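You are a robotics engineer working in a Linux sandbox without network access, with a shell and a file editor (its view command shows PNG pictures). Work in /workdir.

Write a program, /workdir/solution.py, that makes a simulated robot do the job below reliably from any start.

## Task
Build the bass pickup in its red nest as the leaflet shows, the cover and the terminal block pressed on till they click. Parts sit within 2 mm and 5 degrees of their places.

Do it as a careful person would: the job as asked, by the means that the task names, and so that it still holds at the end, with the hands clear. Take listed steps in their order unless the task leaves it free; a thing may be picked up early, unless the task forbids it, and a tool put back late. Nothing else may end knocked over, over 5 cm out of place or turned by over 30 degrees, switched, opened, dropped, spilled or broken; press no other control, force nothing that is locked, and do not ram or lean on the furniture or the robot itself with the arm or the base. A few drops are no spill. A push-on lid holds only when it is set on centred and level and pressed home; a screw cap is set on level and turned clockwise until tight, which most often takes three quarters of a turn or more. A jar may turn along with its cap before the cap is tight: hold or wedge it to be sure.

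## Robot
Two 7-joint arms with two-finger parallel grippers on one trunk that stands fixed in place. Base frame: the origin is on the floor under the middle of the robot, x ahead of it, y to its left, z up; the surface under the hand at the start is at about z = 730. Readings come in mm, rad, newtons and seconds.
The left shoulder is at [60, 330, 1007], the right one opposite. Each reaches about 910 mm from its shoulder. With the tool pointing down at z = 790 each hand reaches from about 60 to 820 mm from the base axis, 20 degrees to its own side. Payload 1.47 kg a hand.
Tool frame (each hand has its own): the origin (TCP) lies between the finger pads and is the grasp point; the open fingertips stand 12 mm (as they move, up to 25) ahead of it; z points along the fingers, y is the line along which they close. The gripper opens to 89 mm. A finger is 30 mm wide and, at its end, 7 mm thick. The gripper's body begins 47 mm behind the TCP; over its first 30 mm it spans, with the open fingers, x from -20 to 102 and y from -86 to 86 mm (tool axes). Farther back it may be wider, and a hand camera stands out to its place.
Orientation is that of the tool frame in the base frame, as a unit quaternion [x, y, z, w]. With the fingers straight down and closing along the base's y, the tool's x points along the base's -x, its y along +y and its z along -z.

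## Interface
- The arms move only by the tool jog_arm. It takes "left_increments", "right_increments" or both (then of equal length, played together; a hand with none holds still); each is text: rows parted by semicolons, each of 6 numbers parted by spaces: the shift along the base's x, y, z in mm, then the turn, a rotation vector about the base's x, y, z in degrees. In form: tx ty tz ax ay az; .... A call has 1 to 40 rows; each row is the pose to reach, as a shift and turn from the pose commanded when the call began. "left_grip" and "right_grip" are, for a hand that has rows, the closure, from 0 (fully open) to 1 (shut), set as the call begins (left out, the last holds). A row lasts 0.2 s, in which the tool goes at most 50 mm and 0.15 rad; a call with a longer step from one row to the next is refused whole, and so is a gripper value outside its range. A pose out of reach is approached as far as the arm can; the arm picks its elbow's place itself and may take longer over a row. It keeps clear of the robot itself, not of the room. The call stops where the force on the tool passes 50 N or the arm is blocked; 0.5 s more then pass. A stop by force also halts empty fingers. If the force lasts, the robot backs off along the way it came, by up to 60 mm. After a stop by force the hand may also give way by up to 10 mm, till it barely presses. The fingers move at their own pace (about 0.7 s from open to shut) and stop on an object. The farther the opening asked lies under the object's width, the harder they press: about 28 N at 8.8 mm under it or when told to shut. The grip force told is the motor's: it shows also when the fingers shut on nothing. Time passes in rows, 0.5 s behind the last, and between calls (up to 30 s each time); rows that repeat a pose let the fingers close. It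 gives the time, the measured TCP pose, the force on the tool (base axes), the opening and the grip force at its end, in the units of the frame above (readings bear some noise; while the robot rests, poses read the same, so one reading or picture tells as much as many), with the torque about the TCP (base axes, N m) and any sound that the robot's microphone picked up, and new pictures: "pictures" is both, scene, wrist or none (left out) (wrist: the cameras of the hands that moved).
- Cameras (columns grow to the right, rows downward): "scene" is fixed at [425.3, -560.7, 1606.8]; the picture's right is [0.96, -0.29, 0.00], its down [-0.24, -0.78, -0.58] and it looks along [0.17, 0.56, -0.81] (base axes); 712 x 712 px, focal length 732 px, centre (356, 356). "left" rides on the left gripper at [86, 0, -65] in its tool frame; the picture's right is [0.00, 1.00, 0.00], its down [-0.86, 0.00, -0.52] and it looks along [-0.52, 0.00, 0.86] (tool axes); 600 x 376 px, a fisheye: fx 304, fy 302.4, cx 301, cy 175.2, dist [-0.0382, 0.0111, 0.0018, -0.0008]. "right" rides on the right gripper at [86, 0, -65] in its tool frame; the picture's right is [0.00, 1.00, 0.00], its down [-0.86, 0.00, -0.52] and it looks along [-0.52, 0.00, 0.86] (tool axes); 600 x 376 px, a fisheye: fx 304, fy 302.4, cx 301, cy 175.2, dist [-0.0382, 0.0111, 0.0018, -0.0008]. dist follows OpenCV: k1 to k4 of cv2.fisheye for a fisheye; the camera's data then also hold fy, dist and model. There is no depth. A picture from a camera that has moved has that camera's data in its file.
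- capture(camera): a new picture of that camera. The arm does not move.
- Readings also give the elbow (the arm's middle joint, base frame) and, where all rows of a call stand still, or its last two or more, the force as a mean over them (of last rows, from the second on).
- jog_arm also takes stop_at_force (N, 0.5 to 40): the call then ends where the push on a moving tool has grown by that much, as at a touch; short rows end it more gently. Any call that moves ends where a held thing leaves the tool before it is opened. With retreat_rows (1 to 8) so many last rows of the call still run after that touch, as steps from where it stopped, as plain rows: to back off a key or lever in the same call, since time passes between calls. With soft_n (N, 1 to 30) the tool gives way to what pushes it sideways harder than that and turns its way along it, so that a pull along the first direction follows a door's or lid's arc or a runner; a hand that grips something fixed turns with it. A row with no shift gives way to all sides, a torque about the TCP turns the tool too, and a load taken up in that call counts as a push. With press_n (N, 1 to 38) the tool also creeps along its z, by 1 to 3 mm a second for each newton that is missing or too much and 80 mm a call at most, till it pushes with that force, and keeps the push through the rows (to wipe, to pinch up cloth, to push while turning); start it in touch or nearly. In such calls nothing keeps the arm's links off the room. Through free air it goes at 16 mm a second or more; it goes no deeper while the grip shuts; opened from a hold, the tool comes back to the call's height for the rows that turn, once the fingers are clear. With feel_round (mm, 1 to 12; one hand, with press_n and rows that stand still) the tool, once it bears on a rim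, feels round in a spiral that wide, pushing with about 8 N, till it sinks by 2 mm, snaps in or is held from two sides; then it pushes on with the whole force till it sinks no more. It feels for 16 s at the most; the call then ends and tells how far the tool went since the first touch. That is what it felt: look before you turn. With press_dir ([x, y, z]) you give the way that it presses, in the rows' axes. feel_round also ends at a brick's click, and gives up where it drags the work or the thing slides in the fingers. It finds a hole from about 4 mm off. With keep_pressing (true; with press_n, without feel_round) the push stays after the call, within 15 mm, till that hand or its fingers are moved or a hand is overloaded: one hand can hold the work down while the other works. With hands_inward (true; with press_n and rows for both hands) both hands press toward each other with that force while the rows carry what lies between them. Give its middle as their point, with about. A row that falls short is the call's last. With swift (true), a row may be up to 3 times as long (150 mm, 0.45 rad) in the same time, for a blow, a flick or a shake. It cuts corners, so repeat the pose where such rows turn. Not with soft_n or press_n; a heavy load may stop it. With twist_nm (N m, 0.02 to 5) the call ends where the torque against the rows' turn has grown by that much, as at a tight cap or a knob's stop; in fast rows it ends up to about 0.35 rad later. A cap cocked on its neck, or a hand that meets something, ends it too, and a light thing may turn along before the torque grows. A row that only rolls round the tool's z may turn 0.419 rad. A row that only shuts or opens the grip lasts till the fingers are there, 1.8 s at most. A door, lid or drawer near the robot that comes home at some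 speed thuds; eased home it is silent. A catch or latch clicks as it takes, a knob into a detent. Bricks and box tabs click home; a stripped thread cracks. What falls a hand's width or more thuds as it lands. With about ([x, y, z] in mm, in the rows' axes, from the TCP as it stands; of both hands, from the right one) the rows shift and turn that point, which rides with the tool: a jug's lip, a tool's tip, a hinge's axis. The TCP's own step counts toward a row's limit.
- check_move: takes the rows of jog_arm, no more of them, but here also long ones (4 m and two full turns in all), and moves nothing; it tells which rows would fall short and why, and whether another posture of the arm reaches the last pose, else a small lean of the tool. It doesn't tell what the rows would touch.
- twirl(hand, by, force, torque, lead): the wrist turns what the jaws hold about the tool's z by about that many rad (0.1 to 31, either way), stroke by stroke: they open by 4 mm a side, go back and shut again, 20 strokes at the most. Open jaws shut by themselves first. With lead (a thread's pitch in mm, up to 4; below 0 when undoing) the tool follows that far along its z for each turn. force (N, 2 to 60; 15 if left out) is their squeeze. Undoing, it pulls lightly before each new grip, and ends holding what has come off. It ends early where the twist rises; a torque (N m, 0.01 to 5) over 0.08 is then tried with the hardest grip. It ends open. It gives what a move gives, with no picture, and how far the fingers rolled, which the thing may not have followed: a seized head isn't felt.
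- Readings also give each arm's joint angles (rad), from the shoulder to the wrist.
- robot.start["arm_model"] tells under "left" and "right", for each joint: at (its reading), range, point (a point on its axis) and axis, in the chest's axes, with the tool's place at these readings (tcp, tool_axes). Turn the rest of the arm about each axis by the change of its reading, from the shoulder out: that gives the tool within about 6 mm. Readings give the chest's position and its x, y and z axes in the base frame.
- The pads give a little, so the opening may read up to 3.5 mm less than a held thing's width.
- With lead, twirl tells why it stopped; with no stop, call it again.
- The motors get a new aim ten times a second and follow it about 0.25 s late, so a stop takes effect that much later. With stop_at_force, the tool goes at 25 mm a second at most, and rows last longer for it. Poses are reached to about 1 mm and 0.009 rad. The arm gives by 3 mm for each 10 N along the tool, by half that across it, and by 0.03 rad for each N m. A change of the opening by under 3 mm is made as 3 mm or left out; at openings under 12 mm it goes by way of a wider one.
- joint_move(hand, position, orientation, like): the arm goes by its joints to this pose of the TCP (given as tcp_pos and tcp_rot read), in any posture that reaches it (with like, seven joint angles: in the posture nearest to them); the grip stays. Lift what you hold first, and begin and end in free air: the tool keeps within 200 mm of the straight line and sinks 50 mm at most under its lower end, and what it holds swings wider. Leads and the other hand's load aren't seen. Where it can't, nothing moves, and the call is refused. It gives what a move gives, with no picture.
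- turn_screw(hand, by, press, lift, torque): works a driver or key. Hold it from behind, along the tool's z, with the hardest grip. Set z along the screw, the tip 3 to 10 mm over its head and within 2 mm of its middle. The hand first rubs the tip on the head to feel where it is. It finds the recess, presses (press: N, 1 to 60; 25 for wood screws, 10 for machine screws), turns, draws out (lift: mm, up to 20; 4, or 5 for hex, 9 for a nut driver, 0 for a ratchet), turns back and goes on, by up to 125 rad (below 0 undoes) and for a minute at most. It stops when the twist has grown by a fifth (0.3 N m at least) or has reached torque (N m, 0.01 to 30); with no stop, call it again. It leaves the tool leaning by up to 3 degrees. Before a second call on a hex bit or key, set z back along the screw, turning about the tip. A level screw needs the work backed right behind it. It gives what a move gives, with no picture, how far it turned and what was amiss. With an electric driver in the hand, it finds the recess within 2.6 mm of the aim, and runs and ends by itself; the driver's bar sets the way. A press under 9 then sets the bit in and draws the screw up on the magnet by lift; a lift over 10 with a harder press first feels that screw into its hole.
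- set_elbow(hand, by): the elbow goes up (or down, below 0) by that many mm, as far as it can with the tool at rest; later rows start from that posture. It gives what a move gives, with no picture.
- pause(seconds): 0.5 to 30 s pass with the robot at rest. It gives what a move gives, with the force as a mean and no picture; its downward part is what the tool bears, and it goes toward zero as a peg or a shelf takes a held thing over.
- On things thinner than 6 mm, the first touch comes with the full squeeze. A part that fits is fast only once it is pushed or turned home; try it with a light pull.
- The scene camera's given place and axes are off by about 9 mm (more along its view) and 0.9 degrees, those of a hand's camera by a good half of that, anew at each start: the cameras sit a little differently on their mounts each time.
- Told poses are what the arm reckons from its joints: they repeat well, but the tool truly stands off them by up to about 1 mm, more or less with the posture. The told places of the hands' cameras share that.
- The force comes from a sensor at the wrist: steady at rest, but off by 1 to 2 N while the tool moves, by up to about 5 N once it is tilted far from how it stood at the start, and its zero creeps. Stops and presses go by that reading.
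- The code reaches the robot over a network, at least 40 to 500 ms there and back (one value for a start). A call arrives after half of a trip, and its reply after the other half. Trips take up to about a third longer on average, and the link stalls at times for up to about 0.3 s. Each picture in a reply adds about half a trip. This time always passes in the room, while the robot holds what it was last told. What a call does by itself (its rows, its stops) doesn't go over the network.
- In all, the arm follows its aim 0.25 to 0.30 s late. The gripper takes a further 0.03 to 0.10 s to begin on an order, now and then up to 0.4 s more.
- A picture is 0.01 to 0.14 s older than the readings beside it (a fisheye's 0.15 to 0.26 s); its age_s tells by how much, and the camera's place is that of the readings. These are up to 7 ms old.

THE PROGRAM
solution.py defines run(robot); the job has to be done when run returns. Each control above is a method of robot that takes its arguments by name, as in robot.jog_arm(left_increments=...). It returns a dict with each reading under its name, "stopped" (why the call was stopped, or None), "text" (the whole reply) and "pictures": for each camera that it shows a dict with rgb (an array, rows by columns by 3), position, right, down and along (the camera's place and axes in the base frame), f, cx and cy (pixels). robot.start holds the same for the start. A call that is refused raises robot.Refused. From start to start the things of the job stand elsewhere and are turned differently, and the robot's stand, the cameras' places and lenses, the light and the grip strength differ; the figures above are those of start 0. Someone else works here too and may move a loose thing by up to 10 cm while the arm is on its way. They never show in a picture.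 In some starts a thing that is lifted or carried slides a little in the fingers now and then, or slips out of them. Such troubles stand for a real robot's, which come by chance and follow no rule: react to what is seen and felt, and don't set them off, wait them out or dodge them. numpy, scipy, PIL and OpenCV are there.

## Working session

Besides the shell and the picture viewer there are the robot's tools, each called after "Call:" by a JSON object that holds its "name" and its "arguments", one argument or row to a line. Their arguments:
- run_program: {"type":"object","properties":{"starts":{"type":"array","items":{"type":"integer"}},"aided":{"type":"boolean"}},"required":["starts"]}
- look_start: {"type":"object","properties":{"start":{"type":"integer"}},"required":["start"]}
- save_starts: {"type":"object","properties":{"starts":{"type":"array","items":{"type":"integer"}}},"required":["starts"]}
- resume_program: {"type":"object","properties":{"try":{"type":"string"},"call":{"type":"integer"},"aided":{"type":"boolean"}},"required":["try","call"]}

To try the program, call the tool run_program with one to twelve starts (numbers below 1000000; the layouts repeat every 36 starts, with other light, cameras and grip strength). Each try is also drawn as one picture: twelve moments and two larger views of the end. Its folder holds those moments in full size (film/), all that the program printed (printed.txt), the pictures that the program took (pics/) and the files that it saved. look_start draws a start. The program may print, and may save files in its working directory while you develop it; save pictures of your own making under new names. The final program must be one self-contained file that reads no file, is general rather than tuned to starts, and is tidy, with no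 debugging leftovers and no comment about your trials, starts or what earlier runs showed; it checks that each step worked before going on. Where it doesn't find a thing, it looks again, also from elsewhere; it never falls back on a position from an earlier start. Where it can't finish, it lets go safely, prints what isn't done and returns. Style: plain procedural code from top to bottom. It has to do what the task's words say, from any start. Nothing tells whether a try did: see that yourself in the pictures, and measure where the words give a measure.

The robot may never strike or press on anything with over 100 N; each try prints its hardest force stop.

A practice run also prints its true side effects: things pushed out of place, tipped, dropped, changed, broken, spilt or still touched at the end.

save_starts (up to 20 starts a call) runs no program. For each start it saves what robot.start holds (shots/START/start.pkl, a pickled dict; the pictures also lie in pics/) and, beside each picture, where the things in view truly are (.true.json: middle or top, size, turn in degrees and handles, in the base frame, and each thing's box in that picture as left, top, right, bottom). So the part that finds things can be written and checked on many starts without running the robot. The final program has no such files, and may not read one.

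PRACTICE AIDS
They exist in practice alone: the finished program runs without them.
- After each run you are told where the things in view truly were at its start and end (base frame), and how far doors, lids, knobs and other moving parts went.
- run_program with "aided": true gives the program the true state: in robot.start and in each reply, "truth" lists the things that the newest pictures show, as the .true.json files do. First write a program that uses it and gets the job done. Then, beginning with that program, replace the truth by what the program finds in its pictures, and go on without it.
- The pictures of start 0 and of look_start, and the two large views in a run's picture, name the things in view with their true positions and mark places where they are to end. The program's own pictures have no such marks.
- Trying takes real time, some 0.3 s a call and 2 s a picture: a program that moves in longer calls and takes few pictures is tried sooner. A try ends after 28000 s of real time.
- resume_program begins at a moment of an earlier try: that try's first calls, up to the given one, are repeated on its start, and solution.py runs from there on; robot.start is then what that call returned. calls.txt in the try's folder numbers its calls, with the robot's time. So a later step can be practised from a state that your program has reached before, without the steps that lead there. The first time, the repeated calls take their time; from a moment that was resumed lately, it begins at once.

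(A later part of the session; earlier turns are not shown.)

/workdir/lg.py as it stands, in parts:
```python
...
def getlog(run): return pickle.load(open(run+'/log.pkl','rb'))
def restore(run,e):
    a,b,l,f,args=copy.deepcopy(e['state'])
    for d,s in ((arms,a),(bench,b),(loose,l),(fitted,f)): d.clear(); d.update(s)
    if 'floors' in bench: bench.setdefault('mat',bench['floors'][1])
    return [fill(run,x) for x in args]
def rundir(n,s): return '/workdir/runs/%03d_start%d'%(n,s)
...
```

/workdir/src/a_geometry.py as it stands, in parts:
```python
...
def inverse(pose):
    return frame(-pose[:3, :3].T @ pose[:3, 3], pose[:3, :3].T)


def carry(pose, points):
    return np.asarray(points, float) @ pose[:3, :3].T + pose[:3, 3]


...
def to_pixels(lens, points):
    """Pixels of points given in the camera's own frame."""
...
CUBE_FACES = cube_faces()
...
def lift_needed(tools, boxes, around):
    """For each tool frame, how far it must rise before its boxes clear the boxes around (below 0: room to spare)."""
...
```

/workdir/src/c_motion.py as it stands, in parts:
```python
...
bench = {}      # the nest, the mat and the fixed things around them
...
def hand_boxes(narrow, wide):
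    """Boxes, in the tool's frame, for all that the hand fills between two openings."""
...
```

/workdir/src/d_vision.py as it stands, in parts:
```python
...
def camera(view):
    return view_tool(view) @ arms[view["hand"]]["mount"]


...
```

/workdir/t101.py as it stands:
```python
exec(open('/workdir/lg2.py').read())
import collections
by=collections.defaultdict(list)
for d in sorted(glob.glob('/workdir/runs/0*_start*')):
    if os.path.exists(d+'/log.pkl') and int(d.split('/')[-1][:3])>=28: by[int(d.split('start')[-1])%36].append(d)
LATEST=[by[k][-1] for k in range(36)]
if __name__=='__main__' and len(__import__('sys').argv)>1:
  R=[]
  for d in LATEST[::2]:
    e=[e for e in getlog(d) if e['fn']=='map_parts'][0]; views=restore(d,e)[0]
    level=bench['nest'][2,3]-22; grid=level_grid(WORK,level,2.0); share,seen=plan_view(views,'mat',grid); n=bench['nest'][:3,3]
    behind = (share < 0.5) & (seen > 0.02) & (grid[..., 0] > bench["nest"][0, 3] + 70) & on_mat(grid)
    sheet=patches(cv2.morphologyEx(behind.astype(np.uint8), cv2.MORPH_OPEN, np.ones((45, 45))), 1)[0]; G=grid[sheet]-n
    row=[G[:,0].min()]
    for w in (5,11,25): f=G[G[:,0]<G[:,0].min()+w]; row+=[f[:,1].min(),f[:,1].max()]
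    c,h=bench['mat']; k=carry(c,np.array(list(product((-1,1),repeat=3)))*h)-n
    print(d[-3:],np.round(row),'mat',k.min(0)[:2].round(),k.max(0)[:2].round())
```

```bash
cd /workdir && sed -n 361,700p src/d_vision.py; cat lg2.py; cat t102.py
```

```text
def known_boxes(grow, but=None, with_nest=True):
    """Boxes for the leaflet, the nest and the larger parts, except the part at that pose."""
    boxes = bench["leaflet"] + (assembly() if with_nest else [])
    for kind in loose.keys() - {"pole"}:
        boxes += [solid for pose in others(kind, but) for solid in moved(pose, SOLIDS[kind])]
    return moved(frame(), boxes, grow)


def around(pose, reach):
    x, y = pose[:2, 3]
    return x - reach, min(x + reach, WORK[1]), y - reach, y + reach


def look_alikes(kind, but=None):
    """Boxes for the known things that could be mistaken for a part: the nest's steel, long racks and other parts."""
    colour = COLOUR_OF[kind].split()[0]
    boxes = {"grey": moved(bench["nest"], SOLIDS["nest"][1:] + [box(75, -39.5, 0, 0.2, 22, 8)], 1.0),
             "wood": [(centre, half) for centre, half in bench["racks"] if half.max() > 42]}.get(colour, [])
    for name in fitted:
        if COLOUR_OF[kind_of(name)].startswith(colour):
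            boxes += moved(pose_in_nest(name), SOLIDS[kind_of(name)], 1.0)
    return boxes + known_boxes(2.5, but, False)


def floors_for(kind, on_nest):
    """What a part may lie on: its height, a test for places over it, and how much it is favoured in doubt."""
    long, nest = SIZE[kind][0] > 70, bench["nest"]
    mat = nest[2, 3] - NEST_HEIGHT
    margin = -60 if long else 10 if kind == "spacer" else -5
    floors = [(mat, lambda grid: on_mat(grid, margin) & ~over_nest(grid), 0)]
    if kind in BARS:
        floors.append((mat + REST_HEIGHT, lambda grid: on_mat(grid, 20), 0 if on_nest else 0.1))
    else:
        floors.append((mat - MAT_HEIGHT, lambda grid: on_mat(grid, -150) & ~on_mat(grid, -40 if long else 1), 0))
    if on_nest:
        tops = {0} | {round((inverse(nest) @ pose_in_nest(name))[2, 3] + SIZE[kind_of(name)][2] / 2) for name in fitted}
        floors += [(nest[2, 3] + top, lambda grid: over_nest(grid, 6), 0) for top in tops]
    return floors


def candidates(views, kind, region, count, but=None, on_nest=False):
    """Rough poses, with their scores and the best first, at which the views may show a part."""
    length, width, height = SIZE[kind]
    ways = {"pole": [(0, (9, 9), 22), (90, (22, 7), 7)], "block": [(90, (15, 22), 12)]}.get(
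        kind, [(0, (length, width), height)])
    found, kept, known = [], [], look_alikes(kind, but) if on_nest else known_boxes(2.5, but)
    for (floor, over, favour), (roll, footprint, top) in product(floors_for(kind, on_nest), ways):
        grid = level_grid(region, floor + top, 2.5 if length > 70 else 1.5)
        allowed = over(grid)
        matches = match(views, COLOUR_OF[kind], footprint, grid, count, known, allowed) if allowed.any() else []
        for score, pose in matches:
            found.append((score + favour, pose @ shift(z=half_height(kind, turn(Y, roll)) - top) @ turn(Y, roll)))
    for score, pose in sorted(found, key=lambda item: -item[0]):
        if all(np.linalg.norm((pose - other)[:2, 3]) > (20 if roll_of(pose) else 13) for _, other in kept):
            kept.append((score, pose))
    return kept[:count]


def upright_spread(pose, sideways, up, tip, spin):
    """Spreads for a fit, in the axes of a part as it lies."""
    axes = np.abs(lying(pose)[:3, :3]).round()
    return np.r_[(sideways, sideways, up) @ axes, (tip, tip, spin) @ axes]


def slid_to(view, pose, level):
    """The pose at another height that a view shows at the same place."""
    way = pose[:3, 3] - camera(view)[:3, 3]
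    return frame(way * (level - pose[2, 3]) / way[2]) @ pose


def laid_flat(view, kind, pose):
    """The pose that a view shows at the same place, lying flat on the nearest of table, mat and rests."""
    rest, sizes = resting(kind, pose)
    flat = frame(pose[:3, 3]) @ turn(Z, heading(rest[:3, 1]) - 90) @ lying(pose)
    levels = bench["nest"][2, 3] - NEST_HEIGHT + sizes[2] / 2 + np.array([-MAT_HEIGHT, 0, REST_HEIGHT])
    return slid_to(view, flat, levels[np.abs(levels - pose[2, 3]).argmin()])


def face_marks(view, pose, side):
    """How grey (screws) and how dark (socket) the middle of the block's upper (1) or lower (-1) face looks."""
    ys = np.arange(-8, 8.1, 0.5)
    strips = np.array([[(x, y, 7.5 * side) for y in ys] for x in (0, -4.6, 4.6)])
    pixels = to_pixels(view, carry(inverse(camera(view)) @ pose, strips))
    redness, light = sample(chroma(view["rgb"])[..., 0], pixels), sample(view["light"][..., 0], pixels)
    grey = np.median(redness[1:]) - np.percentile(redness[0], 25)
    dark = 1 - np.median(light[0]) / np.median(light[1:])
    return grey, dark


def refine_block(views, rough, outlined, edged):
    """Tell a standing block from a lying one by its upper face, and a lying one's screws from its socket."""
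    view, (x, y, _) = views[0], rough[:3, 3]
    floors = {float(floor_under(np.array([x + dx, y + dy, 0]))) for dx in (-12, 12) for dy in (-12, 12)}
    fits = {}
    for roll in (0, 90):
        ways = [slid_to(view, frame(rough[:3, 3]) @ turn(Z, heading(rough[:3, 1]) + spin) @ turn(Y, roll),
                        floor + half_height("block", turn(Y, roll))) for floor in floors for spin in (0, 45, 90, 135)]
        fits[roll] = best_of(edged(way, outlined(way, 0.5, 0), 0.7, 0.3) for way in ways)
    grey, dark = face_marks(view, fits[0][0], 1)
    if fits[0][1] > 0.7 * fits[90][1] and (grey > 0.2 or dark > 0.5):
        return fits[0][0] @ turn(Y, 0 if grey > 0.2 and dark < 0.75 else 180), fits[0][1]
    pose, share = fits[90]
    toward = unit(camera(view)[:3, 3] - pose[:3, 3]) @ pose[:3, 2]
    screws = face_marks(view, pose, np.sign(toward))[0] > 0.08 if abs(toward) > 0.42 else None
    backward = pose[:3, 2] @ rough[:3, 2] < 0 if screws is None else screws != (toward > 0)
    return (pose @ turn(X, 180) if backward else pose), share


def carve(views, kind, rough):
    """A frame along the body that all views show in a slim part's colour near a rough pose, or None."""
    length, width, _ = SIZE[kind]
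    reach, step = np.array([length / 2 + 25, width / 2 + 20, 32]), 1.5 if length < 70 else 2.0
    grid = np.stack(np.meshgrid(*[np.arange(-half, half, step) for half in reach], indexing="ij"), -1)
    points = carry(rough, grid.reshape(-1, 3))
    solids = moved(frame(), assembly()[:1] + known_boxes(0, None, False), -1)
    votes = np.where((points[:, 2] > floor_under(points) - 2) & (on_mat(points, 3) | (kind != "spacer")), 0, -9)
    for view in views:
        clear = open_pixels(view, look_alikes(kind))
        pixels = to_pixels(view, carry(inverse(camera(view)), points))
        shown = (sample(clear, pixels) > 0.9) & ~hidden(camera(view)[:3, 3], points, solids)
        votes += shown * np.where(sample(colour_map(view, COLOUR_OF[kind]), pixels) > 0.4, 1, -9)
    labels, count = ndimage.label(votes.reshape(grid.shape[:3]) >= 2)
    if not count:
        return None
    nearness = np.exp(-np.sum((2 * grid / reach)[..., :2] ** 2, -1))
    body = points[labels.ravel() == 1 + np.bincount(labels.ravel(), nearness.ravel())[1:].argmax()]
    axis = rough[:3, 0]
    for _ in range(3):
        along = (body - body.mean(0)) @ axis
        axis = unit(along @ (body - body.mean(0)))
    middle = body.mean(0) + axis * np.mean(np.percentile(along, (1, 99)))
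    return frame(middle) @ turn(Z, heading(axis)) @ turn(Y, -np.degrees(np.arcsin(axis[2])))


def refine_tumbled(views, kind, rough, hiders):
    """The pose of a slim part that may lean, or lie on its side, and the share of its edges met."""
    body = carve(views, kind, rough)
    if body is None:
        return rough, 0.0
    spread, fits = [5, 3, 3, 15, 5, 5], []
    for bank, along in product(range(-30, 31 if kind == "spacer" else 121, 30), (0, -7, 7)):
        start = body @ shift(along) @ turn(X, bank)
        start, _ = fit(views, OUTLINES[kind], start, spread, (6, 4, 3, 2), COLOUR_OF[kind], hiders)
        fits.append(fit(views, EDGES[kind], start, spread, (3, 2, 1.5, 1.5), None, hiders))
    pose, share = max(fits, key=lambda result: result[1] - 0.1 * max(sinks_by(kind, result[0]) - 2, 0))
    alike = [pose @ turn(X, bank) for bank in range(0, 360, 90 if kind == "spacer" else 180)]
    return max(alike, key=lambda way: way[2, 2]), share


def refine(views, kind, rough, but=None, fallen=False):
    """The pose of a loose part from a rough one, and the share of its edges that the views bear out.

    A small part, or one on its side, keeps about its height and its slope unless it may have fallen."""
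    hiders = [solid for solid in known_boxes(0, but) if np.linalg.norm(solid[0][:3, 3] - rough[:3, 3]) < 170]
    views = sorted(views, key=lambda view: np.linalg.norm(camera(view)[:3, 3] - rough[:3, 3]))
    views = [view for view in views if in_picture(view, carry(inverse(camera(view)), rough[:3, 3]))][:3] or views[:1]
    scale = 300 / np.linalg.norm(camera(views[0])[:3, 3] - rough[:3, 3])
    disc = kind == "pole" and not roll_of(rough)

    def outlined(pose, up, tip):
        reaches = [max(reach * scale, 2.5) for reach in (7, 5, 3, 2, 1)[0 if SIZE[kind][0] > 70 else 1:]]
        return fit(views, OUTLINES["disc" if disc else kind], pose, upright_spread(pose, 5, up, tip, 0 if disc else 15),
                   reaches, COLOUR_OF[kind], hiders)[0]

    def edged(pose, start, up, tip):
        return fit(views, OUTLINES["disc"] if disc else EDGES[kind], pose,
                   upright_spread(pose, 4, up, tip, 0 if disc else 15), (max(1.2 * scale, 3), 3, 2, 1.5, 1.5),
                   None, hiders, start)

    if kind == "block":
        return refine_block(views, rough, outlined, edged)
    if fallen and is_slim(kind):
        pose, share = refine_tumbled(views, kind, rough, moved(frame(), hiders, -0.7))
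    elif SIZE[kind][0] < 70 or on_side(rough):
        pose, share = edged(rough, outlined(rough, 5 * fallen, 0), 5 * fallen, 0)
        if not fallen:
            return pose, share
    else:
        level, free = outlined(rough, 0, 0), outlined(rough, 6, 5)
        half = free @ nudge(np.r_[0, 0, 0, turn_between(frame(), inverse(free) @ level) / 2])
        flips = [frame(), turn(Z, 180)] if kind == "baseplate" else [frame()]
        starts = (level, free, half, outlined(slid_to(views[0], level, level[2, 3] + 10), 6, 5))
        pose, _ = best_of(edged(rough @ flip, start @ flip, 6, 8) for start in starts for flip in flips)
        pose, share = edged(pose, None, 6, 8)
    flat, flat_share = edged(laid_flat(views[0], kind, pose), None, 0, 0)
    sunk = pose[2, 3] < floor_under(pose[:3, 3], 15) + resting(kind, pose)[1][2] / 2 - 0.5
    return (flat if (sunk or flat_share > 0.77 * share) and abs(flat[2, 3] - pose[2, 3]) < 3.5 + sunk else pose), share


def colour_share(view, kind, pose):
    """How much of a part's upper face shows its colour."""
    rest, (length, width, height) = resting(kind, pose)
    spots = np.stack(np.meshgrid(*[np.linspace(-0.3, 0.3, 7) * side for side in (length, width)], [height / 2]), -1)
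    points = carry(inverse(camera(view)) @ rest, spots.reshape(-1, 3))
    return float(np.mean(sample(colour_map(view, COLOUR_OF[kind]), to_pixels(view, points)) * in_picture(view, points)))


def is_spacer(views, pose, but):
    """Whether what views show at a pose is a spacer, and not a short rest, its twin or the table's wood."""
    share, seen = plan_view(views, WOOD, carry(pose, level_grid((-27, 28, 0, 1), 3, 1.0)), look_alikes("spacer", but))
    return np.mean((share < 0.4) & (seen > 0.02)) < 0.25 and np.mean(share > 0.4) > 0.4 and on_mat(pose[:3, 3], 3)


def judge(views, kind, rough, but=None, fallen=False):
    """How well views bear out a part near a rough pose (about 1 if they do), and its refined pose."""
    pose, share = refine(views, kind, rough, but, fallen)
    if sinks_by(kind, pose) > 2.5 or (kind == "spacer" and not is_spacer(views, pose, but)):
        return 0.0, pose
    return share * min(max(colour_share(view, kind, pose) for view in views) / 0.4, 1) / USUAL_SHARE[kind], pose


def is_new(kind, pose, but=None):
    """Whether a pose is apart from those of the loose parts of its kind that are known already."""
    return all(np.linalg.norm((pose - other)[:2, 3]) > (15 if roll_of(pose) or roll_of(other) else 9)
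               for other in others(kind, but))


def examine(view, kind, guess):
    """The pose of a part that is thought to lie at a guess, from one close view; None if it doesn't show."""
    results = [judge([view], kind, guess, guess)]
    if results[0][0] < 0.85:
        results += [judge([view], kind, pose, guess)
                    for score, pose in candidates([view], kind, around(guess, 130), 3 if kind == "pole" else 1, guess)
                    if score > 0.3 and is_new(kind, pose, guess)]
    poses = [(merit - min(np.linalg.norm((pose - guess)[:2, 3]), 45) / 90, pose) for merit, pose in results
             if merit > 0.55]
    return max(poses, key=lambda result: result[0])[1] if poses else None


def map_poles(views, region, least):
    """Add the poles that the views show in a region to the list of loose ones."""
    poles = loose.setdefault("pole", [])
    wanted = sum(kind_of(name) == "pole" for name in missing())
    for score, pose in candidates(views, "pole", region, wanted) if wanted else ():
        if score > least and all(np.linalg.norm((pose - other)[:2, 3]) > (20 if roll_of(pose) or roll_of(other) else 13)
                                 for other in poles):
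            poles.append(pose)


def map_parts(views):
    """Find all the parts that are not in yet, the most telling ones first."""
    loose.clear()
    for kind in ("baseplate", "block", "cream", "cover", "magnet", "spacer", "black"):
        wanted = sum(kind_of(name) == kind for name in missing())
        found = [pose for score, pose in candidates(views, kind, WORK, wanted) if score > 0.25] if wanted else []
        loose[kind] = [refine(views, kind, pose)[0] for pose in found]
    map_racks(views)
    map_poles(views, WORK, 0.45)


# ---------------------------------------------------------------- the held part and its seat

def sight_assembly(view, hiders):
    """What a view adds to the known place of the nest and all in it, as a frame to put in front of their poses."""
    pieces = [EDGES["nest"]]
    for name in fitted:
        if kind_of(name) != "pole":
            pose, model = inverse(bench["nest"]) @ pose_in_nest(name), EDGES[kind_of(name)].copy()
            model[:, :3] = carry(pose, model[:, :3])
            model[:, 3:12] = (model[:, 3:12].reshape(-1, 3) @ pose[:3, :3].T).reshape(-1, 9)
            pieces.append(model)
    nest, share = fit([view], np.vstack(pieces), bench["nest"], [2, 2, 2, 0.4, 0.4, 0.6], (7, 5, 3, 2, 1.5),
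                      hiders=hiders + moved(frame(), assembly(), -0.4))
    return nest @ inverse(bench["nest"]), share


def sight_seat(view, name, hiders):
    """A part's seat as a view shows it, measured on the part that guides it."""
    mend, _ = sight_assembly(view, hiders)
    if name == "baseplate":
        return mend @ seat_of(name)
    guide = "baseplate" if kind_of(name) != "pole" else "cream bobbin" if SEATS[name][1, 3] > 0 else "black bobbin"
    pose, _ = fit([view], EDGES[kind_of(guide)], mend @ pose_in_nest(guide), [0.3, 0.3, 0.2, 0.05, 0.05, 0.2],
                  (2, 1.5, 1.5), hiders=hiders + moved(mend, assembly(), -0.4))
    return pose @ (SEATS[name] if guide == "baseplate" else inverse(SEATS[guide]) @ SEATS[name])


def sight_held(view, kind, grasped):
    """A held part's pose in the tool's frame, and the share of its edges met. It may have slid since it was grasped."""
    spread = {"pole": [2, 0.4, 0.5, 0.2, 0.5, 0], "block": [1, 0.4, 0.7, 0.2, 0.5, 1]}.get(
        kind, [1, 0.4, 0.5, 1, 0.5, 1] if kind in BARS else [2, 0.4, 1.5, 0.7, 1.5, 1])
    pads = shift(z=fingertip(view["width"]) - 3)

    def slid(x, z, angle):
        prior = view_tool(view) @ pads @ shift(x, 0, z) @ turn(Y, angle) @ inverse(pads) @ grasped
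        if kind in BARS:
            colour = COLOUR_OF[kind] + " orange"
            prior, _ = fit([view], EDGES[kind], prior, [4, 0, 0.4, 0, 1, 0], (18, 10, 6, 3), colour)
        pose, share = fit([view], EDGES[kind], prior, spread, (6, 4, 3, 2, 1.5, 1.5)[2 * (kind in BARS):])
        return inverse(view_tool(view)) @ pose, share

    pose, share = slid(0, 0, 0)
    if kind not in BARS and share < 0.8 * USUAL_SHARE[kind]:
        steps = (product(range(-12, 13, 3), (-2, 0, 2), range(-12, 13, 4)) if SIZE[kind][0] > 70
                 else product((-6, -3, 0, 3, 6), (-2, 0, 2), (0,)))
        far, far_share = best_of(slid(*step) for step in steps)
        if far_share > share + 0.3 * USUAL_SHARE[kind]:
            return far, far_share
    return pose, share


def aligned(view, name):
    """A view with its camera's place mended so that it shows a part's seat where that is known to be."""
    mend = seat_of(name) @ inverse(sight_seat(view, name, moved(seat_of(name), SOLIDS[kind_of(name)], 1.0)))
    return {**view, "told": frame(-arms[view["hand"]]["offset"]) @ mend @ view_tool(view)}


def is_tipped(view, pose):
    """Whether a view along a spacer shows it broader than its top, as one that is tipped about its length is."""
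    strips = np.array([[(x, side * 4.4, 2) for x in range(-24, 25, 3)] for side in (1, -1)])
    pixels = to_pixels(view, carry(inverse(camera(view)) @ pose, strips))
    return sample(colour_map(view, WOOD), pixels).mean(1).max() > 0.79


def sight_fitted(views, name):
    """Where a part that has been let go stands, in its seat's frame, and the share of its edges met."""
    kind, seat, hiders = kind_of(name), seat_of(name), moved(frame(), assembly(), -0.4)
    views = [aligned(view, name) for view in views]
    model = OUTLINES["disc"] if kind == "pole" else EDGES[kind]
    spread = {"pole": [0.3, 0.3, 5, 0, 0, 0], "spacer": [4, 2, 3, 1, 3, 3],
              "magnet": [4, 2, 3, 8, 3, 3]}.get(kind, [0.7, 0.7, 4, 1, 3, 1])
    starts = [raised(seat, height) for height in np.arange(0, ENTRY[kind] + 1, 2.0)]
    if kind in BARS:
        starts = [fit(views, OUTLINES[kind], start, spread, (18, 10, 5, 3), COLOUR_OF[kind], hiders)[0]
                  for start in starts]
    pose, share = best_of(fit(views, model, seat, spread, (4, 3, 2, 1.5, 1.5), None, hiders, start) for start in starts)
    share *= min(max(colour_share(view, kind, pose) for view in views) / 0.4, 1)
    return inverse(seat) @ pose @ turn(X, 45 * (kind == "spacer" and is_tipped(views[0], pose))), share
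exec(open('/workdir/lg.py').read())
def cases():
    out=[]
    for d in sorted(glob.glob('runs/0[12][0-9]_*')):
        if int(d[5:8])<16 or not glob.glob(d+'/log.pkl'): continue
        for i,e in enumerate(getlog(d)):
            if e['fn']=='candidates' and len(e['state'][4][0])==2 and len(e['state'][4])==4 and e['state'][4][2]!=WORK: out.append((d,i,e))
    return out
def truths(views,kind):
    T={}
    for v in views:
        for t in v['truth'] or []:
            if truth_kind(t)==kind: T[tuple(t['centre'])]=t
    return list(T.values())
import os
def bar_cases():
    out=[]
    for d in sorted(glob.glob('/workdir/runs/01[3-8]_*')):
        if not glob.glob(d+'/log.pkl'): continue
        last=None
        for e in getlog(d):
            if e['fn']=='take': last=e
            if e['fn']=='sight_held':
                if last is not None and e['state'][4][1] in('spacer','magnet'): out.append((d,e))
                last=None
    return out
def ends_of(k):
    m=EDGES[k]; return m[(np.abs(m[:,0])>30.9)&(np.abs(m[:,4])>0.9)]
def end_shares(v,k,P):
    r=[]
    for s in (1,-1):
        m=ends_of(k); m=m[(m[:,0]*s*(inverse(view_tool(v))@P)[0,0]>0)]
        m=np.vstack([m,m,m])
        r.append(fit([v],m,P,[0.01]*6,(1.5,))[1])
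    return r
# all layouts: remap with current code, compare with truth, and plan the whole sequence
import sys; part=int(sys.argv[1]); only=[int(a) for a in sys.argv[2:]]; sys.argv=sys.argv[:1]
exec(open('/workdir/t101.py').read())
for L,d in enumerate(LATEST):
    if (only and L not in only) or (not only and L%2!=part): continue
    t0=time.time()
    e=[e for e in getlog(d) if e['fn']=='map_parts'][0]; views=restore(d,e)[0]; session.update(failed=[],hand='left',askew=[],clicks=0)
    map_bench(views); map_parts(views); notes=[]
    T=[t for t in truth(L)]
    for t in T:
        k=truth_kind(t); dist=min([np.linalg.norm(p[:2,3]-t['centre'][:2]) for p in loose[k]]+[999])
        if dist>9: notes.append('MISS %s %s d%.0f'%(k,np.round(t['centre']).tolist(),dist))
    for name in SEATS:
        k=kind_of(name)
        for step in range(6):
            pm=[(p,plan(name,p)) for p in loose[k][:1]]
            if not pm or not pm[0][1]: pm=[(p,plan(name,p)) for p in loose[k]]
            pm=[x for x in pm if x[1]]
            if not pm: notes.append('NOPLAN %s %s'%(name,[p[:3,3].round().tolist() for p in loose[k]])); loose[k]=loose[k][1:]; break
            p,m=pm[0]; forget(k,p); session['hand']=m['hand']
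            if m['cost']>(26 if k=='block' else 14):
                sq=m['take']@inverse(m['grasp'])
                notes.append('%s c%.0f t%.0f off%.0f sk%.0f'%(name,m['cost'],np.degrees(np.arcsin(m['take'][2,0])),m['grasp'][0,3],(heading(sq[:3,1])-heading(p[:3,1])+90)%180-90))
            if m['seat']: break
            g=m['goal']; lie=lying(g); loose[k].insert(0,shift(*g[:2,3],740+half_height(k,lie))@turn(Z,heading((g@inverse(lie))[:3,1])-90)@lie)
        else: notes.append('LOOP '+name)
        fitted[name]=SEATS[name]
    print(L,'%.0fs'%(time.time()-t0),(bench['leaflet'][1][0]-bench['nest'])[:2,3].round(1),notes,flush=True)
```

```bash
cd /workdir && diff <(sed -n '/^def best_move/,/^def seat_of/p' src_bak_0730/e_planning.py) <(sed -n '/^def best_move/,/^def seat_of/p' src/e_planning.py); grep -n "skew" src_bak_0730/e_planning.py; echo; ./brief.sh 032 323 cream | head -60; cat brief.sh; ls runs | tail -15
```

```text
6,8c6,7
<     rest, squared = obstacles(but=pose), pose @ turn(Z, skew)
<     best = {"cost": np.inf}
<     if not len(goals) or (skew and lift_needed(raised(squared, 2)[None], SOLIDS[kind], rest[2:])[0] > 0):
---
>     rest, best = obstacles(but=pose), {"cost": np.inf}
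>     if not len(goals) or not len(holds):
13,14c12,17
<     takes = (squared @ spins)[None] @ holds[:, None]
<     take_costs = np.array([take_cost(hand, takes) for hand in HANDS]) + costs[:, None] + abs(skew) / 5
---
>     takes = (pose @ spins)[None] @ holds[:, None]
>     if skew:
>         takes = np.array([[skewed(take, width, skew)] for take in takes[:, 0]])
>         squared = raised(takes[:, 0] @ np.linalg.inv(holds), 2)
>         costs = np.where(lift_needed(squared, SOLIDS[kind], rest[2:]) > 0, np.inf, costs + abs(skew) / 5)
>     take_costs = np.array([take_cost(hand, takes) for hand in HANDS]) + costs[:, None]
71:def best_move(kind, pose, ways, goals, goal_costs, slide, skew=0):
74:    With a skew, the jaws come down at that angle to the part and turn it as they shut."""
76:    rest, squared = obstacles(but=pose), pose @ turn(Z, skew)
78:    if not len(goals) or (skew and lift_needed(raised(squared, 2)[None], SOLIDS[kind], rest[2:])[0] > 0):
80:    wide = width / np.cos(np.radians(skew)) + 36 * abs(np.tan(np.radians(skew))) + 10
81:    openings = (min(wide, FULL_OPEN),) * 2 if skew else (wide, snug_opening(width))
84:    take_costs = np.array([take_cost(hand, takes) for hand in HANDS]) + costs[:, None] + abs(skew) / 5
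190:            moves += [best_move(kind, pose, usual, goals, costs + 3, 1.0, skew) for skew in (-15, 15, -30, 30, -45, 45)]

c14 map_parts baseplate:[525 132 750] block:[ 506 -439 746]L cream:[863 111 746] cover:[ 479 -251 749] magnet:[627 66 751] spacer:[657 164 7
c16 examine baseplate #16 [525.75 131.88 749.25] d[ 0.33 -0.13 -0.44] lean 7
c21 take baseplate right tilt -6 cost 0.3 drop 0.0 open 64 seat True w 54.0 
c22 sight_held baseplate #22 [ 0.02 -0.01 0.82 0.14 0.51 -0.02] 0.54
c22 sight_held baseplate #22 [ 0.02 -0.01 0.82 0.14 0.51 -0.02] 0.54
c23 sight_held baseplate #23 [ 0.04 -0. 0.82 0.22 0.49 -0. ] 0.55
c25 feel_in baseplate True [ 0.2 0.33 -0.3 ] drop 0.0
c28 sight_fitted baseplate #28 [-0.55 0.26 0.48 0.05 0.65 -0.12] 0.58
c28 install baseplate True ==========
c30 examine spacer #30 [656.88 165.22 750.63] d[-0.43 0.75 0. ] lean 0
c38 take spacer left tilt 20 cost 6.4 drop 0.9 open 16 seat True w 5.5 
c39 sight_held spacer #39 [ 0.2 -0.17 -0.03 0.01 -0.05 0.17] 0.72
c39 sight_held spacer #39 [ 0.2 -0.17 -0.03 0.01 -0.05 0.17] 0.72
c40 sight_held spacer #40 [ 0.17 -0.23 -0.02 0.01 -0.01 0.26] 0.81
c43 ! it sank and bears again, or is held from two sides {'l went since the first touch': [-1.3, 0.5, 0.2]} F [ 1. -0.6 1.1] w 5.5
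c43 feel_in spacer 1 True [-0.79 0.88 0.01] drop 0.9
c47 sight_fitted spacer 1 #47 [-0.12 -0.09 -0.31 -0.6 -0.11 -0.12] 0.67
c47 install spacer 1 True ==========
c48 examine spacer #48 [616.41 164.93 750.63] d[-0.57 0.45 0. ] lean 0
c56 take spacer left tilt 7 cost 3.0 drop 1.0 open 16 seat True w 5.5 
c57 sight_held spacer #57 [ 0.03 -0.16 0.13 0.02 -0.17 0.43] 0.54
c57 sight_held spacer #57 [ 0.03 -0.16 0.13 0.02 -0.17 0.43] 0.54
c58 sight_held spacer #58 [ 0.07 -0.14 0.1 0.05 -0.15 0.34] 0.48
c61 ! {'l went since the first touch': [-0.5, -1.4, -0.2]} F [ 3.5 -0.3 4.1] w 5.5
c62 ease [3.8 0.1 4.4] [1.6 0.8 4.6]
c62 feel_in spacer 2 True [ 0.02 -1.21 0.2 ] drop 1.0
c66 sight_fitted spacer 2 #66 [ 0.22 -0.4 -0.25 0.27 1.37 -0.84] 0.51
c66 install spacer 2 True ==========
c68 examine magnet #68 [627.14 65.13 750.63] d[ 0.54 -0.57 0. ] lean 0
c76 take magnet right tilt -0 cost 0.4 drop 0.1 open 22 seat True w 12.0 
c77 sight_held magnet #77 [-0.5 0.05 -0.13 -0.01 0.32 0.24] 0.58
c77 sight_held magnet #77 [-0.5 0.05 -0.13 -0.01 0.32 0.24] 0.58
c78 sight_held magnet #78 [-0.29 0.04 -0.13 -0.06 -0.01 0.16] 0.59
c81 ! it sank and bears again, or is held from two sides {'l went since the first touch': [1.4, -0.6, 0.1]} F [-1.3 -0.4 0.9] w 12.0
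c81 feel_in magnet True [ 1.86 -0.24 0.26] drop 0.1
c85 sight_fitted magnet #85 [ 0.11 0.39 -0.05 1.52 0.32 -0.09] 0.74
c85 install magnet True ==========
c87 examine cream #87 [863.98 111.39 746.13] d[0.85 0.32 0. ] lean 0
c91 take cream left tilt 52 cost 38.7 drop 0.0 open 26 seat False w 26.8 FAILED
c94 judge cream [863.88 111.44 746.13 0. 0. 0.63] 1.00
c94 search_near cream True [863.88 111.44 746.13 0. 0. 0.63]
c95 examine cream #95 [863.88 111.44 746.13] d[-0. -0. 0.] lean 0
c99 take cream left tilt 56 cost 43.5 drop 0.0 open 26 seat False w 26.8 FAILED
c102 judge cream [863.73 111.18 746.13 0. 0. 0.6 ] 0.95
c102 search_near cream True [863.73 111.18 746.13 0. 0. 0.6 ]
c103 examine cream #103 [863.85 111.41 746.13] d[0.12 0.23 0. ] lean 0
c103 plan cream bobbin NONE at [870.85 111.51 746.13 0. 0. 0.84]
c103 plan cream bobbin NONE at [876.85 111.6 746.13 0. 0. 0.84]
c103 plan cream bobbin NONE at [880.85 111.66 746.13 0. 0. 0.84]
c103 plan cream bobbin NONE at [886.84 111.75 746.13 0. 0. 0.84]
c103 plan_push cream bobbin [863.85 111.41 746.13]: ('left', array([787., 110., 775.]), array([14., 0.]))
c111 judge cream [863.66 111. 746.13 0. 0. 0.66] 0.89
c111 search_near cream True [863.66 111. 746.13 0. 0. 0.66]
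c112 examine cream #112 [863.91 111.36 746.13] d[0.25 0.36 0. ] lean 0
c116 take cream left tilt 52 cost 45.1 drop 0.0 open 26 seat False w 26.8 FAILED
c119 judge cream [863.98 111.18 746.13 0. 0. 0.77] 0.99
c119 search_near cream True [863.98 111.18 746.13 0. 0. 0.77]
c120 examine cream #120 [863.94 111.14 746.13] d[-0.04 -0.04 0. ] lean 0
c124 take cream left tilt 56 cost 50.8 drop 0.0 open 26 seat False w 26.4 FAILED
c127 judge cream [863.85 111.14 746.13 0. 0. 0.68] 1.02
#!/bin/bash
# brief.sh run start [from-pattern]
awk -v p="${3:-.}" '$0~p{f=1} f' /workdir/runs/$1_start$2/log.txt | grep -v "^ *[0-9.]* c[0-9]* *\(! *F \|lower\|sight_seat\|set_opening\|feel_top -\?[01]\.\)" | sed 's/^ *[0-9.]* //; s/  */ /g' | cut -c1-${W:-140}
031_start306
031_start318
031_start319
031_start320
031_start321
031_start322
031_start323
032_start297
032_start319
032_start320
032_start323
032_start333
032_start341
032_start356
032_start359
```

```bash
cd /workdir && ls runs/032_start323 runs/032_start323/pics | head -30; sed -n '/c87 /,/c100 /p' runs/032_start323/log.txt | cut -c1-170; grep -n "^ *\(8[6-9]\|9[0-1]\)" runs/032_start323/calls.txt | cut -c1-400
```

```text
runs/032_start323:
calls.txt
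film
film.png
log.pkl
log.txt
pics
printed.txt
solution.py

runs/032_start323/pics:
000_left.json
000_left.png
000_right.json
000_right.png
000_scene.json
000_scene.png
004_left.json
004_left.png
005_left.json
005_left.png
007_left.json
007_left.png
010_right.json
010_right.png
011_right.json
011_right.png
013_right.json
013_right.png
014_right.json
 246.9 c87 examine cream #87 [863.98 111.39 746.13] d[0.85 0.32 0.  ] lean 0
 252.0 c90 lower touch left [ 0.18  0.43 14.21] F [-1.5 -0.4  0.4]
 254.1 c91 take cream left tilt 52 cost 38.7 drop 0.0 open 26 seat False w 26.8 FAILED
 263.4 c94 judge cream [863.88 111.44 746.13   0.     0.     0.63] 1.00
 263.4 c94 search_near cream True [863.88 111.44 746.13   0.     0.     0.63]
 267.2 c95 examine cream #95 [863.88 111.44 746.13] d[-0. -0.  0.] lean 0
 272.5 c98 lower touch left [-0.02 -0.16 13.02] F [-1.7  0.1  0.5]
 274.3 c99 take cream left tilt 56 cost 43.5 drop 0.0 open 26 seat False w 26.8 FAILED
 283.6 c102 judge cream [863.73 111.18 746.13   0.     0.     0.6 ] 0.95
 283.6 c102 search_near cream True [863.73 111.18 746.13   0.     0.     0.6 ]
 287.6 c103 examine cream #103 [863.85 111.41 746.13] d[0.12 0.23 0.  ] lean 0
 287.6 c103 plan cream bobbin NONE at [870.85 111.51 746.13   0.     0.     0.84]
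 287.6 c103 plan cream bobbin NONE at [876.85 111.6  746.13   0.     0.     0.84]
 287.6 c103 plan cream bobbin NONE at [880.85 111.66 746.13   0.     0.     0.84]
 287.6 c103 plan cream bobbin NONE at [886.84 111.75 746.13   0.     0.     0.84]
 287.6 c103 plan_push cream bobbin [863.85 111.41 746.13]: ('left', array([787., 110., 775.]), array([14.,  0.]))
 295.2 c105 lower free left [ 0.49  0.16 -0.21] F [-0.9 -0.7  0.5]
 309.7 c111 judge cream [863.66 111.   746.13   0.     0.     0.66] 0.89
 309.7 c111 search_near cream True [863.66 111.   746.13   0.     0.     0.66]
 314.5 c112 examine cream #112 [863.91 111.36 746.13] d[0.25 0.36 0.  ] lean 0
 319.8 c115 lower touch left [ 0.47 -0.64 11.71] F [-1.2 -0.1  0.7]
 321.6 c116 take cream left tilt 52 cost 45.1 drop 0.0 open 26 seat False w 26.8 FAILED
 330.8 c119 judge cream [863.98 111.18 746.13   0.     0.     0.77] 0.99
 330.8 c119 search_near cream True [863.98 111.18 746.13   0.     0.     0.77]
 334.7 c120 examine cream #120 [863.94 111.14 746.13] d[-0.04 -0.04  0.  ] lean 0
 340.0 c123 lower touch left [ 0.81  0.85 11.82] F [-1.8 -0.3  0.6]
 341.9 c124 take cream left tilt 56 cost 50.8 drop 0.0 open 26 seat False w 26.4 FAILED
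 351.4 c127 judge cream [863.85 111.14 746.13   0.     0.     0.68] 1.02
 351.4 c127 search_near cream True [863.85 111.14 746.13   0.     0.     0.68]
 355.5 c128 examine cream #128 [863.82 111.48 746.13] d[-0.03  0.35  0.  ] lean 0
 355.5 c128 plan cream bobbin NONE at [870.82 111.56 746.13   0.     0.     0.68]
 355.5 c128 plan cream bobbin NONE at [876.82 111.64 746.13   0.     0.     0.68]
 355.5 c128 plan cream bobbin NONE at [880.81 111.68 746.13   0.     0.     0.68]
 355.5 c128 plan cream bobbin NONE at [886.81 111.75 746.13   0.     0.     0.68]
 355.5 c128 plan_push cream bobbin [863.82 111.48 746.13]: ('left', array([779., 110., 775.]), array([22.,  0.]))
 363.8 c130 lower free left [-0.08 -0.04  0.29] F [-1.1 -0.9  0.8]
 378.0 c136 judge cream [863.89 111.15 746.13   0.     0.     0.67] 1.00
 378.0 c136 search_near cream True [863.89 111.15 746.13   0.     0.     0.67]
 382.1 c137 examine cream #137 [864.3  111.24 746.13] d[0.41 0.09 0.  ] lean 0
 387.5 c140 lower touch left [ 0.08 -0.2  10.81] F [-1.6 -0.5  0.7]
 389.3 c141 take cream left tilt 52 cost 52.8 drop 0.0 open 26 seat False w 26.8 FAILED
 399.6 c144 judge cream [863.83 111.15 746.13   0.     0.     0.62] 0.91
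 399.6 c144 search_near cream True [863.83 111.15 746.13   0.     0.     0.62]
 404.7 c145 examine cream #145 [864.14 111.48 746.13] d[0.3  0.33 0.  ] lean 0
 410.0 c148 lower touch left [ 0.62 -0.19 11.22] F [-1.4 -0.1  0.5]
 411.8 c149 take cream left tilt 56 cost 56.3 drop 0.0 open 26 seat False w 26.8 FAILED
 421.4 c152 judge cream [863.72 111.19 746.13   0.     0.     0.65] 0.94
 421.4 c152 search_near cream True [863.72 111.19 746.13   0.     0.     0.65]
 425.9 c153 examine cream #153 [863.64 111.61 746.13] d[-0.08  0.42  0.  ] lean 0
 425.9 c153 plan cream bobbin NONE at [870.64 111.7  746.13   0.     0.     0.73]
 425.9 c153 plan cream bobbin NONE at [876.64 111.77 746.13   0.     0.     0.73]
 425.9 c153 plan cream bobbin NONE at [880.64 111.82 746.13   0.     0.     0.73]
 425.9 c153 plan cream bobbin NONE at [886.64 111.9  746.13   0.     0.     0.73]
 425.9 c153 plan_push cream bobbin [863.64 111.61 746.13]: ('left', array([787., 115., 775.]), array([14.,  0.]))
 434.5 c155 lower free left [ 0.25 -0.28 -0.01] F [-1.1 -0.5  0.2]
 449.2 c161 judge cream [863.82 111.12 746.13   0.     0.     0.66] 0.70
 449.2 c161 search_near cream True [863.82 111.12 746.13   0.     0.     0.66]
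 454.4 c162 examine cream #162 [863.75 112.07 746.13] d[-0.07  0.95  0.  ] lean 0
 459.8 c165 lower touch left [-0.39 -0.26  8.21] F [-1.7 -0.4  0.4]
 461.8 c166 take cream left tilt 52 cost 57.4 drop 0.0 open 32 seat False w 31.5 FAILED
 471.1 c169 judge cream [863.87 111.11 746.13   0.     0.     0.64] 1.08
 471.1 c169 search_near cream True [863.87 111.11 746.13   0.     0.     0.64]
 475.2 c170 examine cream #170 [864.32 111.71 746.13] d[0.46 0.6  0.  ] lean 0
 480.7 c173 lower touch left [-0.35  0.21  7.71] F [-1.8 -0.4  0.4]
 482.7 c174 take cream left tilt 52 cost 61.9 drop 0.0 open 32 seat False w 32.5 FAILED
 492.1 c177 judge cream [863.77 111.13 746.13   0.     0.     0.65] 0.98
 492.1 c177 search_near cream True [863.77 111.13 746.13   0.     0.     0.65]
 496.1 c178 examine cream #178 [864.09 111.24 746.13] d[0.31 0.11 0.  ] lean 0
 496.1 c178 plan cream bobbin NONE at [871.09 111.32 746.13   0.     0.     0.66]
 496.1 c178 plan cream bobbin NONE at [877.09 111.39 746.13   0.     0.     0.66]
 496.1 c178 plan cream bobbin NONE at [881.09 111.44 746.13   0.     0.     0.66]
 496.1 c178 plan cream bobbin NONE at [887.09 111.5  746.13   0.     0.     0.66]
 496.1 c178 plan_push cream bobbin [864.09 111.24 746.13]: ('left', array([787., 106., 775.]), array([14.,  0.]))
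 503.8 c180 lower free left [-0.3   0.49 -0.21] F [-0.8 -0.7  0.5]
 517.4 c186 judge cream [863.74 111.31 746.13   0.     0.     0.61] 0.84
 517.4 c186 search_near cream True [863.74 111.31 746.13   0.     0.     0.61]
 517.4 c186 install cream bobbin False ==========
 522.1 c187 cpu 63 elbow (554.1, 3) nest [ 652.43 -126.94  761.63]
86:86 243.3 s jog_arm
87:87 246.9 s jog_arm
88:88 249.5 s jog_arm
89:89 250.4 s jog_arm
90:90 252.0 s jog_arm
91:91 254.1 s jog_arm
```

```bash
cd /workdir && cat lg.py | head -60; cat t103.py; python3 -c "
from PIL import Image
import glob
fs=sorted(glob.glob('runs/032_start323/pics/0[89]*png')); print(fs)
"
```

```text
# replay helpers for logged runs
exec(open('/workdir/dv.py').read())
import json,copy
_idx={}
def pic_file(run,v):
    if run not in _idx:
        _idx[run]=[(f[:-5]+'.png',json.load(open(f))) for f in sorted(glob.glob(run+'/pics/*.json')) if 'true' not in f and 'scene' not in f]
    p=(v['told']@MOUNT)[:3,3]
    c=[(np.linalg.norm(np.array(j['position'])-p),f) for f,j in _idx[run] if v['hand'] in f.split('/')[-1]]
    if 'sum' in v:
        for _,f in sorted(c)[:12]:
            if int(cv2.imread(f).sum())==v['sum']: return f
    return min(c)[1]
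def fill(run,v):
    if isinstance(v,dict) and 'told' in v and 'fx' in v:
        v=dict(v); v['rgb']=cv2.imread(pic_file(run,v))[...,::-1].copy(); v['light']=(v['rgb'].astype(np.float32)/255)**2.2
        return v
    if isinstance(v,list) and v and isinstance(v[0],dict): return [fill(run,x) for x in v]
    return v
def getlog(run): return pickle.load(open(run+'/log.pkl','rb'))
def restore(run,e):
    a,b,l,f,args=copy.deepcopy(e['state'])
    for d,s in ((arms,a),(bench,b),(loose,l),(fitted,f)): d.clear(); d.update(s)
    if 'floors' in bench: bench.setdefault('mat',bench['floors'][1])
    return [fill(run,x) for x in args]
def rundir(n,s): return '/workdir/runs/%03d_start%d'%(n,s)
def show(ims,cols,name='a'): mont(ims,'/workdir/v/%s.png'%name,cols)
def overlay(v,point,mm,items,size=400,gam=0.7):
    """items: (model, pose, hiders, colour)"""
    C=camera(v); back=inverse(C); p=carry(back,point); uv=to_pixels(v,p); s=size/(2*mm*304/np.linalg.norm(p))
    im=crop(v,point,mm,size,gam,C)
    for model,pose,hid,col in items:
        P=back@pose
        m=model if hid is None else visible_edges(v,model,P,moved(back@view_tool(v),finger_shadows(v['width']))+moved(back,hid))
        if not len(m): continue
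        for q in (uv-to_pixels(v,edge_places(m,P)[0]))*s+size/2:
            if np.abs(q).max()<3000: cv2.circle(im,(int(q[0]*8),int(q[1]*8)),9,col,-1,cv2.LINE_AA,3)
    return im
import sys; sys.argv=sys.argv[:1]
exec(open('/workdir/t101.py').read())
d=LATEST[35]; e=[e for e in getlog(d) if e['fn']=='map_parts'][0]; views=restore(d,e)[0]; session.update(failed=[],hand='left',askew=[],clicks=0)
map_bench(views); map_parts(views); P=loose['cream'][0]; print(P[:3,3], bench['leaflet'][1])
for tilts in ((20,),(33,),(46,),(56,)):
    costs,holds,w=grasps('cream',P,tilts,at_end=True)
    for skew in (0,-15,15,-30):
        T=np.array([skewed(t,w,skew) for t in P@holds]); st=strain('left',T); k=np.where(np.isfinite(st),T[:,0,3],1e4).argmin()
        op=w/np.cos(np.radians(skew))+36*abs(np.tan(np.radians(skew)))+(10 if skew else 4.5)
        print(tilts,skew,T[k][:3,3],'st %.1f'%st[k],'lift',np.array([lift_needed(T[k:k+1],[b],obstacles(but=P)[2:])[0] for b in hand_boxes(w,op)]).round(),'sq',lift_needed(raised(T[k]@inverse(holds[k]),2)[None],SOLIDS['cream'],obstacles(but=P)[2:]))
['runs/032_start323/pics/088_left.png', 'runs/032_start323/pics/089_left.png', 'runs/032_start323/pics/092_right.png']
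```

```bash
cd /workdir && cat > t110.py <<'E'
import sys; sys.argv=sys.argv[:1]
exec(open('/workdir/lg2.py').read())
d=rundir(32,323); L=getlog(d)
ex=[e for e in L if e['fn']=='examine' and e['call'] in (87,95,162)]
tk=[e for e in L if e['fn']=='take' and e['call'] in (91,99,166)]
ims=[]
for e,t in zip(ex,tk):
    k,p,m=restore(d,t)
    v=restore(d,e)[0]
    print(m['take'][:3,3], m['take'][:3,2], m['take'][:3,0], m['opening'], bench['leaflet'][1][0][:3,3])
    print([round(float(lift_needed(m['take'][None],[b],bench['leaflet'])[0]),1) for b in hand_boxes(22,m['opening'])])
    im=(255*(v['rgb']/255.)**0.7).astype(np.uint8); im=cv2.resize(im,None,fx=1.5,fy=1.5)
    back=inverse(camera(v))
    for c,h in bench['leaflet'][:2]:
        pts=carry(back@c,CUBE_FACES*h).reshape(-1,3); pts=pts[pts[:,2]>10]
        for q in to_pixels(v,pts)*1.5: cv2.circle(im,(int(q[0]),int(q[1])),2,(255,0,0),-1)
    ims.append(im)
cv2.imwrite('v/a.png',np.vstack([ims[0],ims[2]])[...,::-1])
E
python3 t110.py
```

```text
[811.54 110.72 773.06] [ 0.79  0.01 -0.62] [0.62 0.01 0.79] 26.5 [ 907.   -124.09  741.63]
[-20.0, -20.0, -20.0, -20.0, -20.0, -20.0, -20.0, -20.0, -0.7, -20.0]
[809.04 110.7  769.25] [ 0.83  0.01 -0.56] [0.56 0.01 0.83] 26.5 [ 907.   -124.09  741.63]
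[-20.0, -20.0, -20.0, -20.0, -20.0, -20.0, -20.0, -20.0, -3.4, -20.0]
[811.32 111.1  773.06] [ 0.79  0.01 -0.62] [0.62 0.01 0.79] 32.0 [ 907.   -124.09  741.63]
[-20.0, -20.0, -20.0, -20.0, -20.0, -20.0, -20.0, -20.0, -0.8, -20.0]
```

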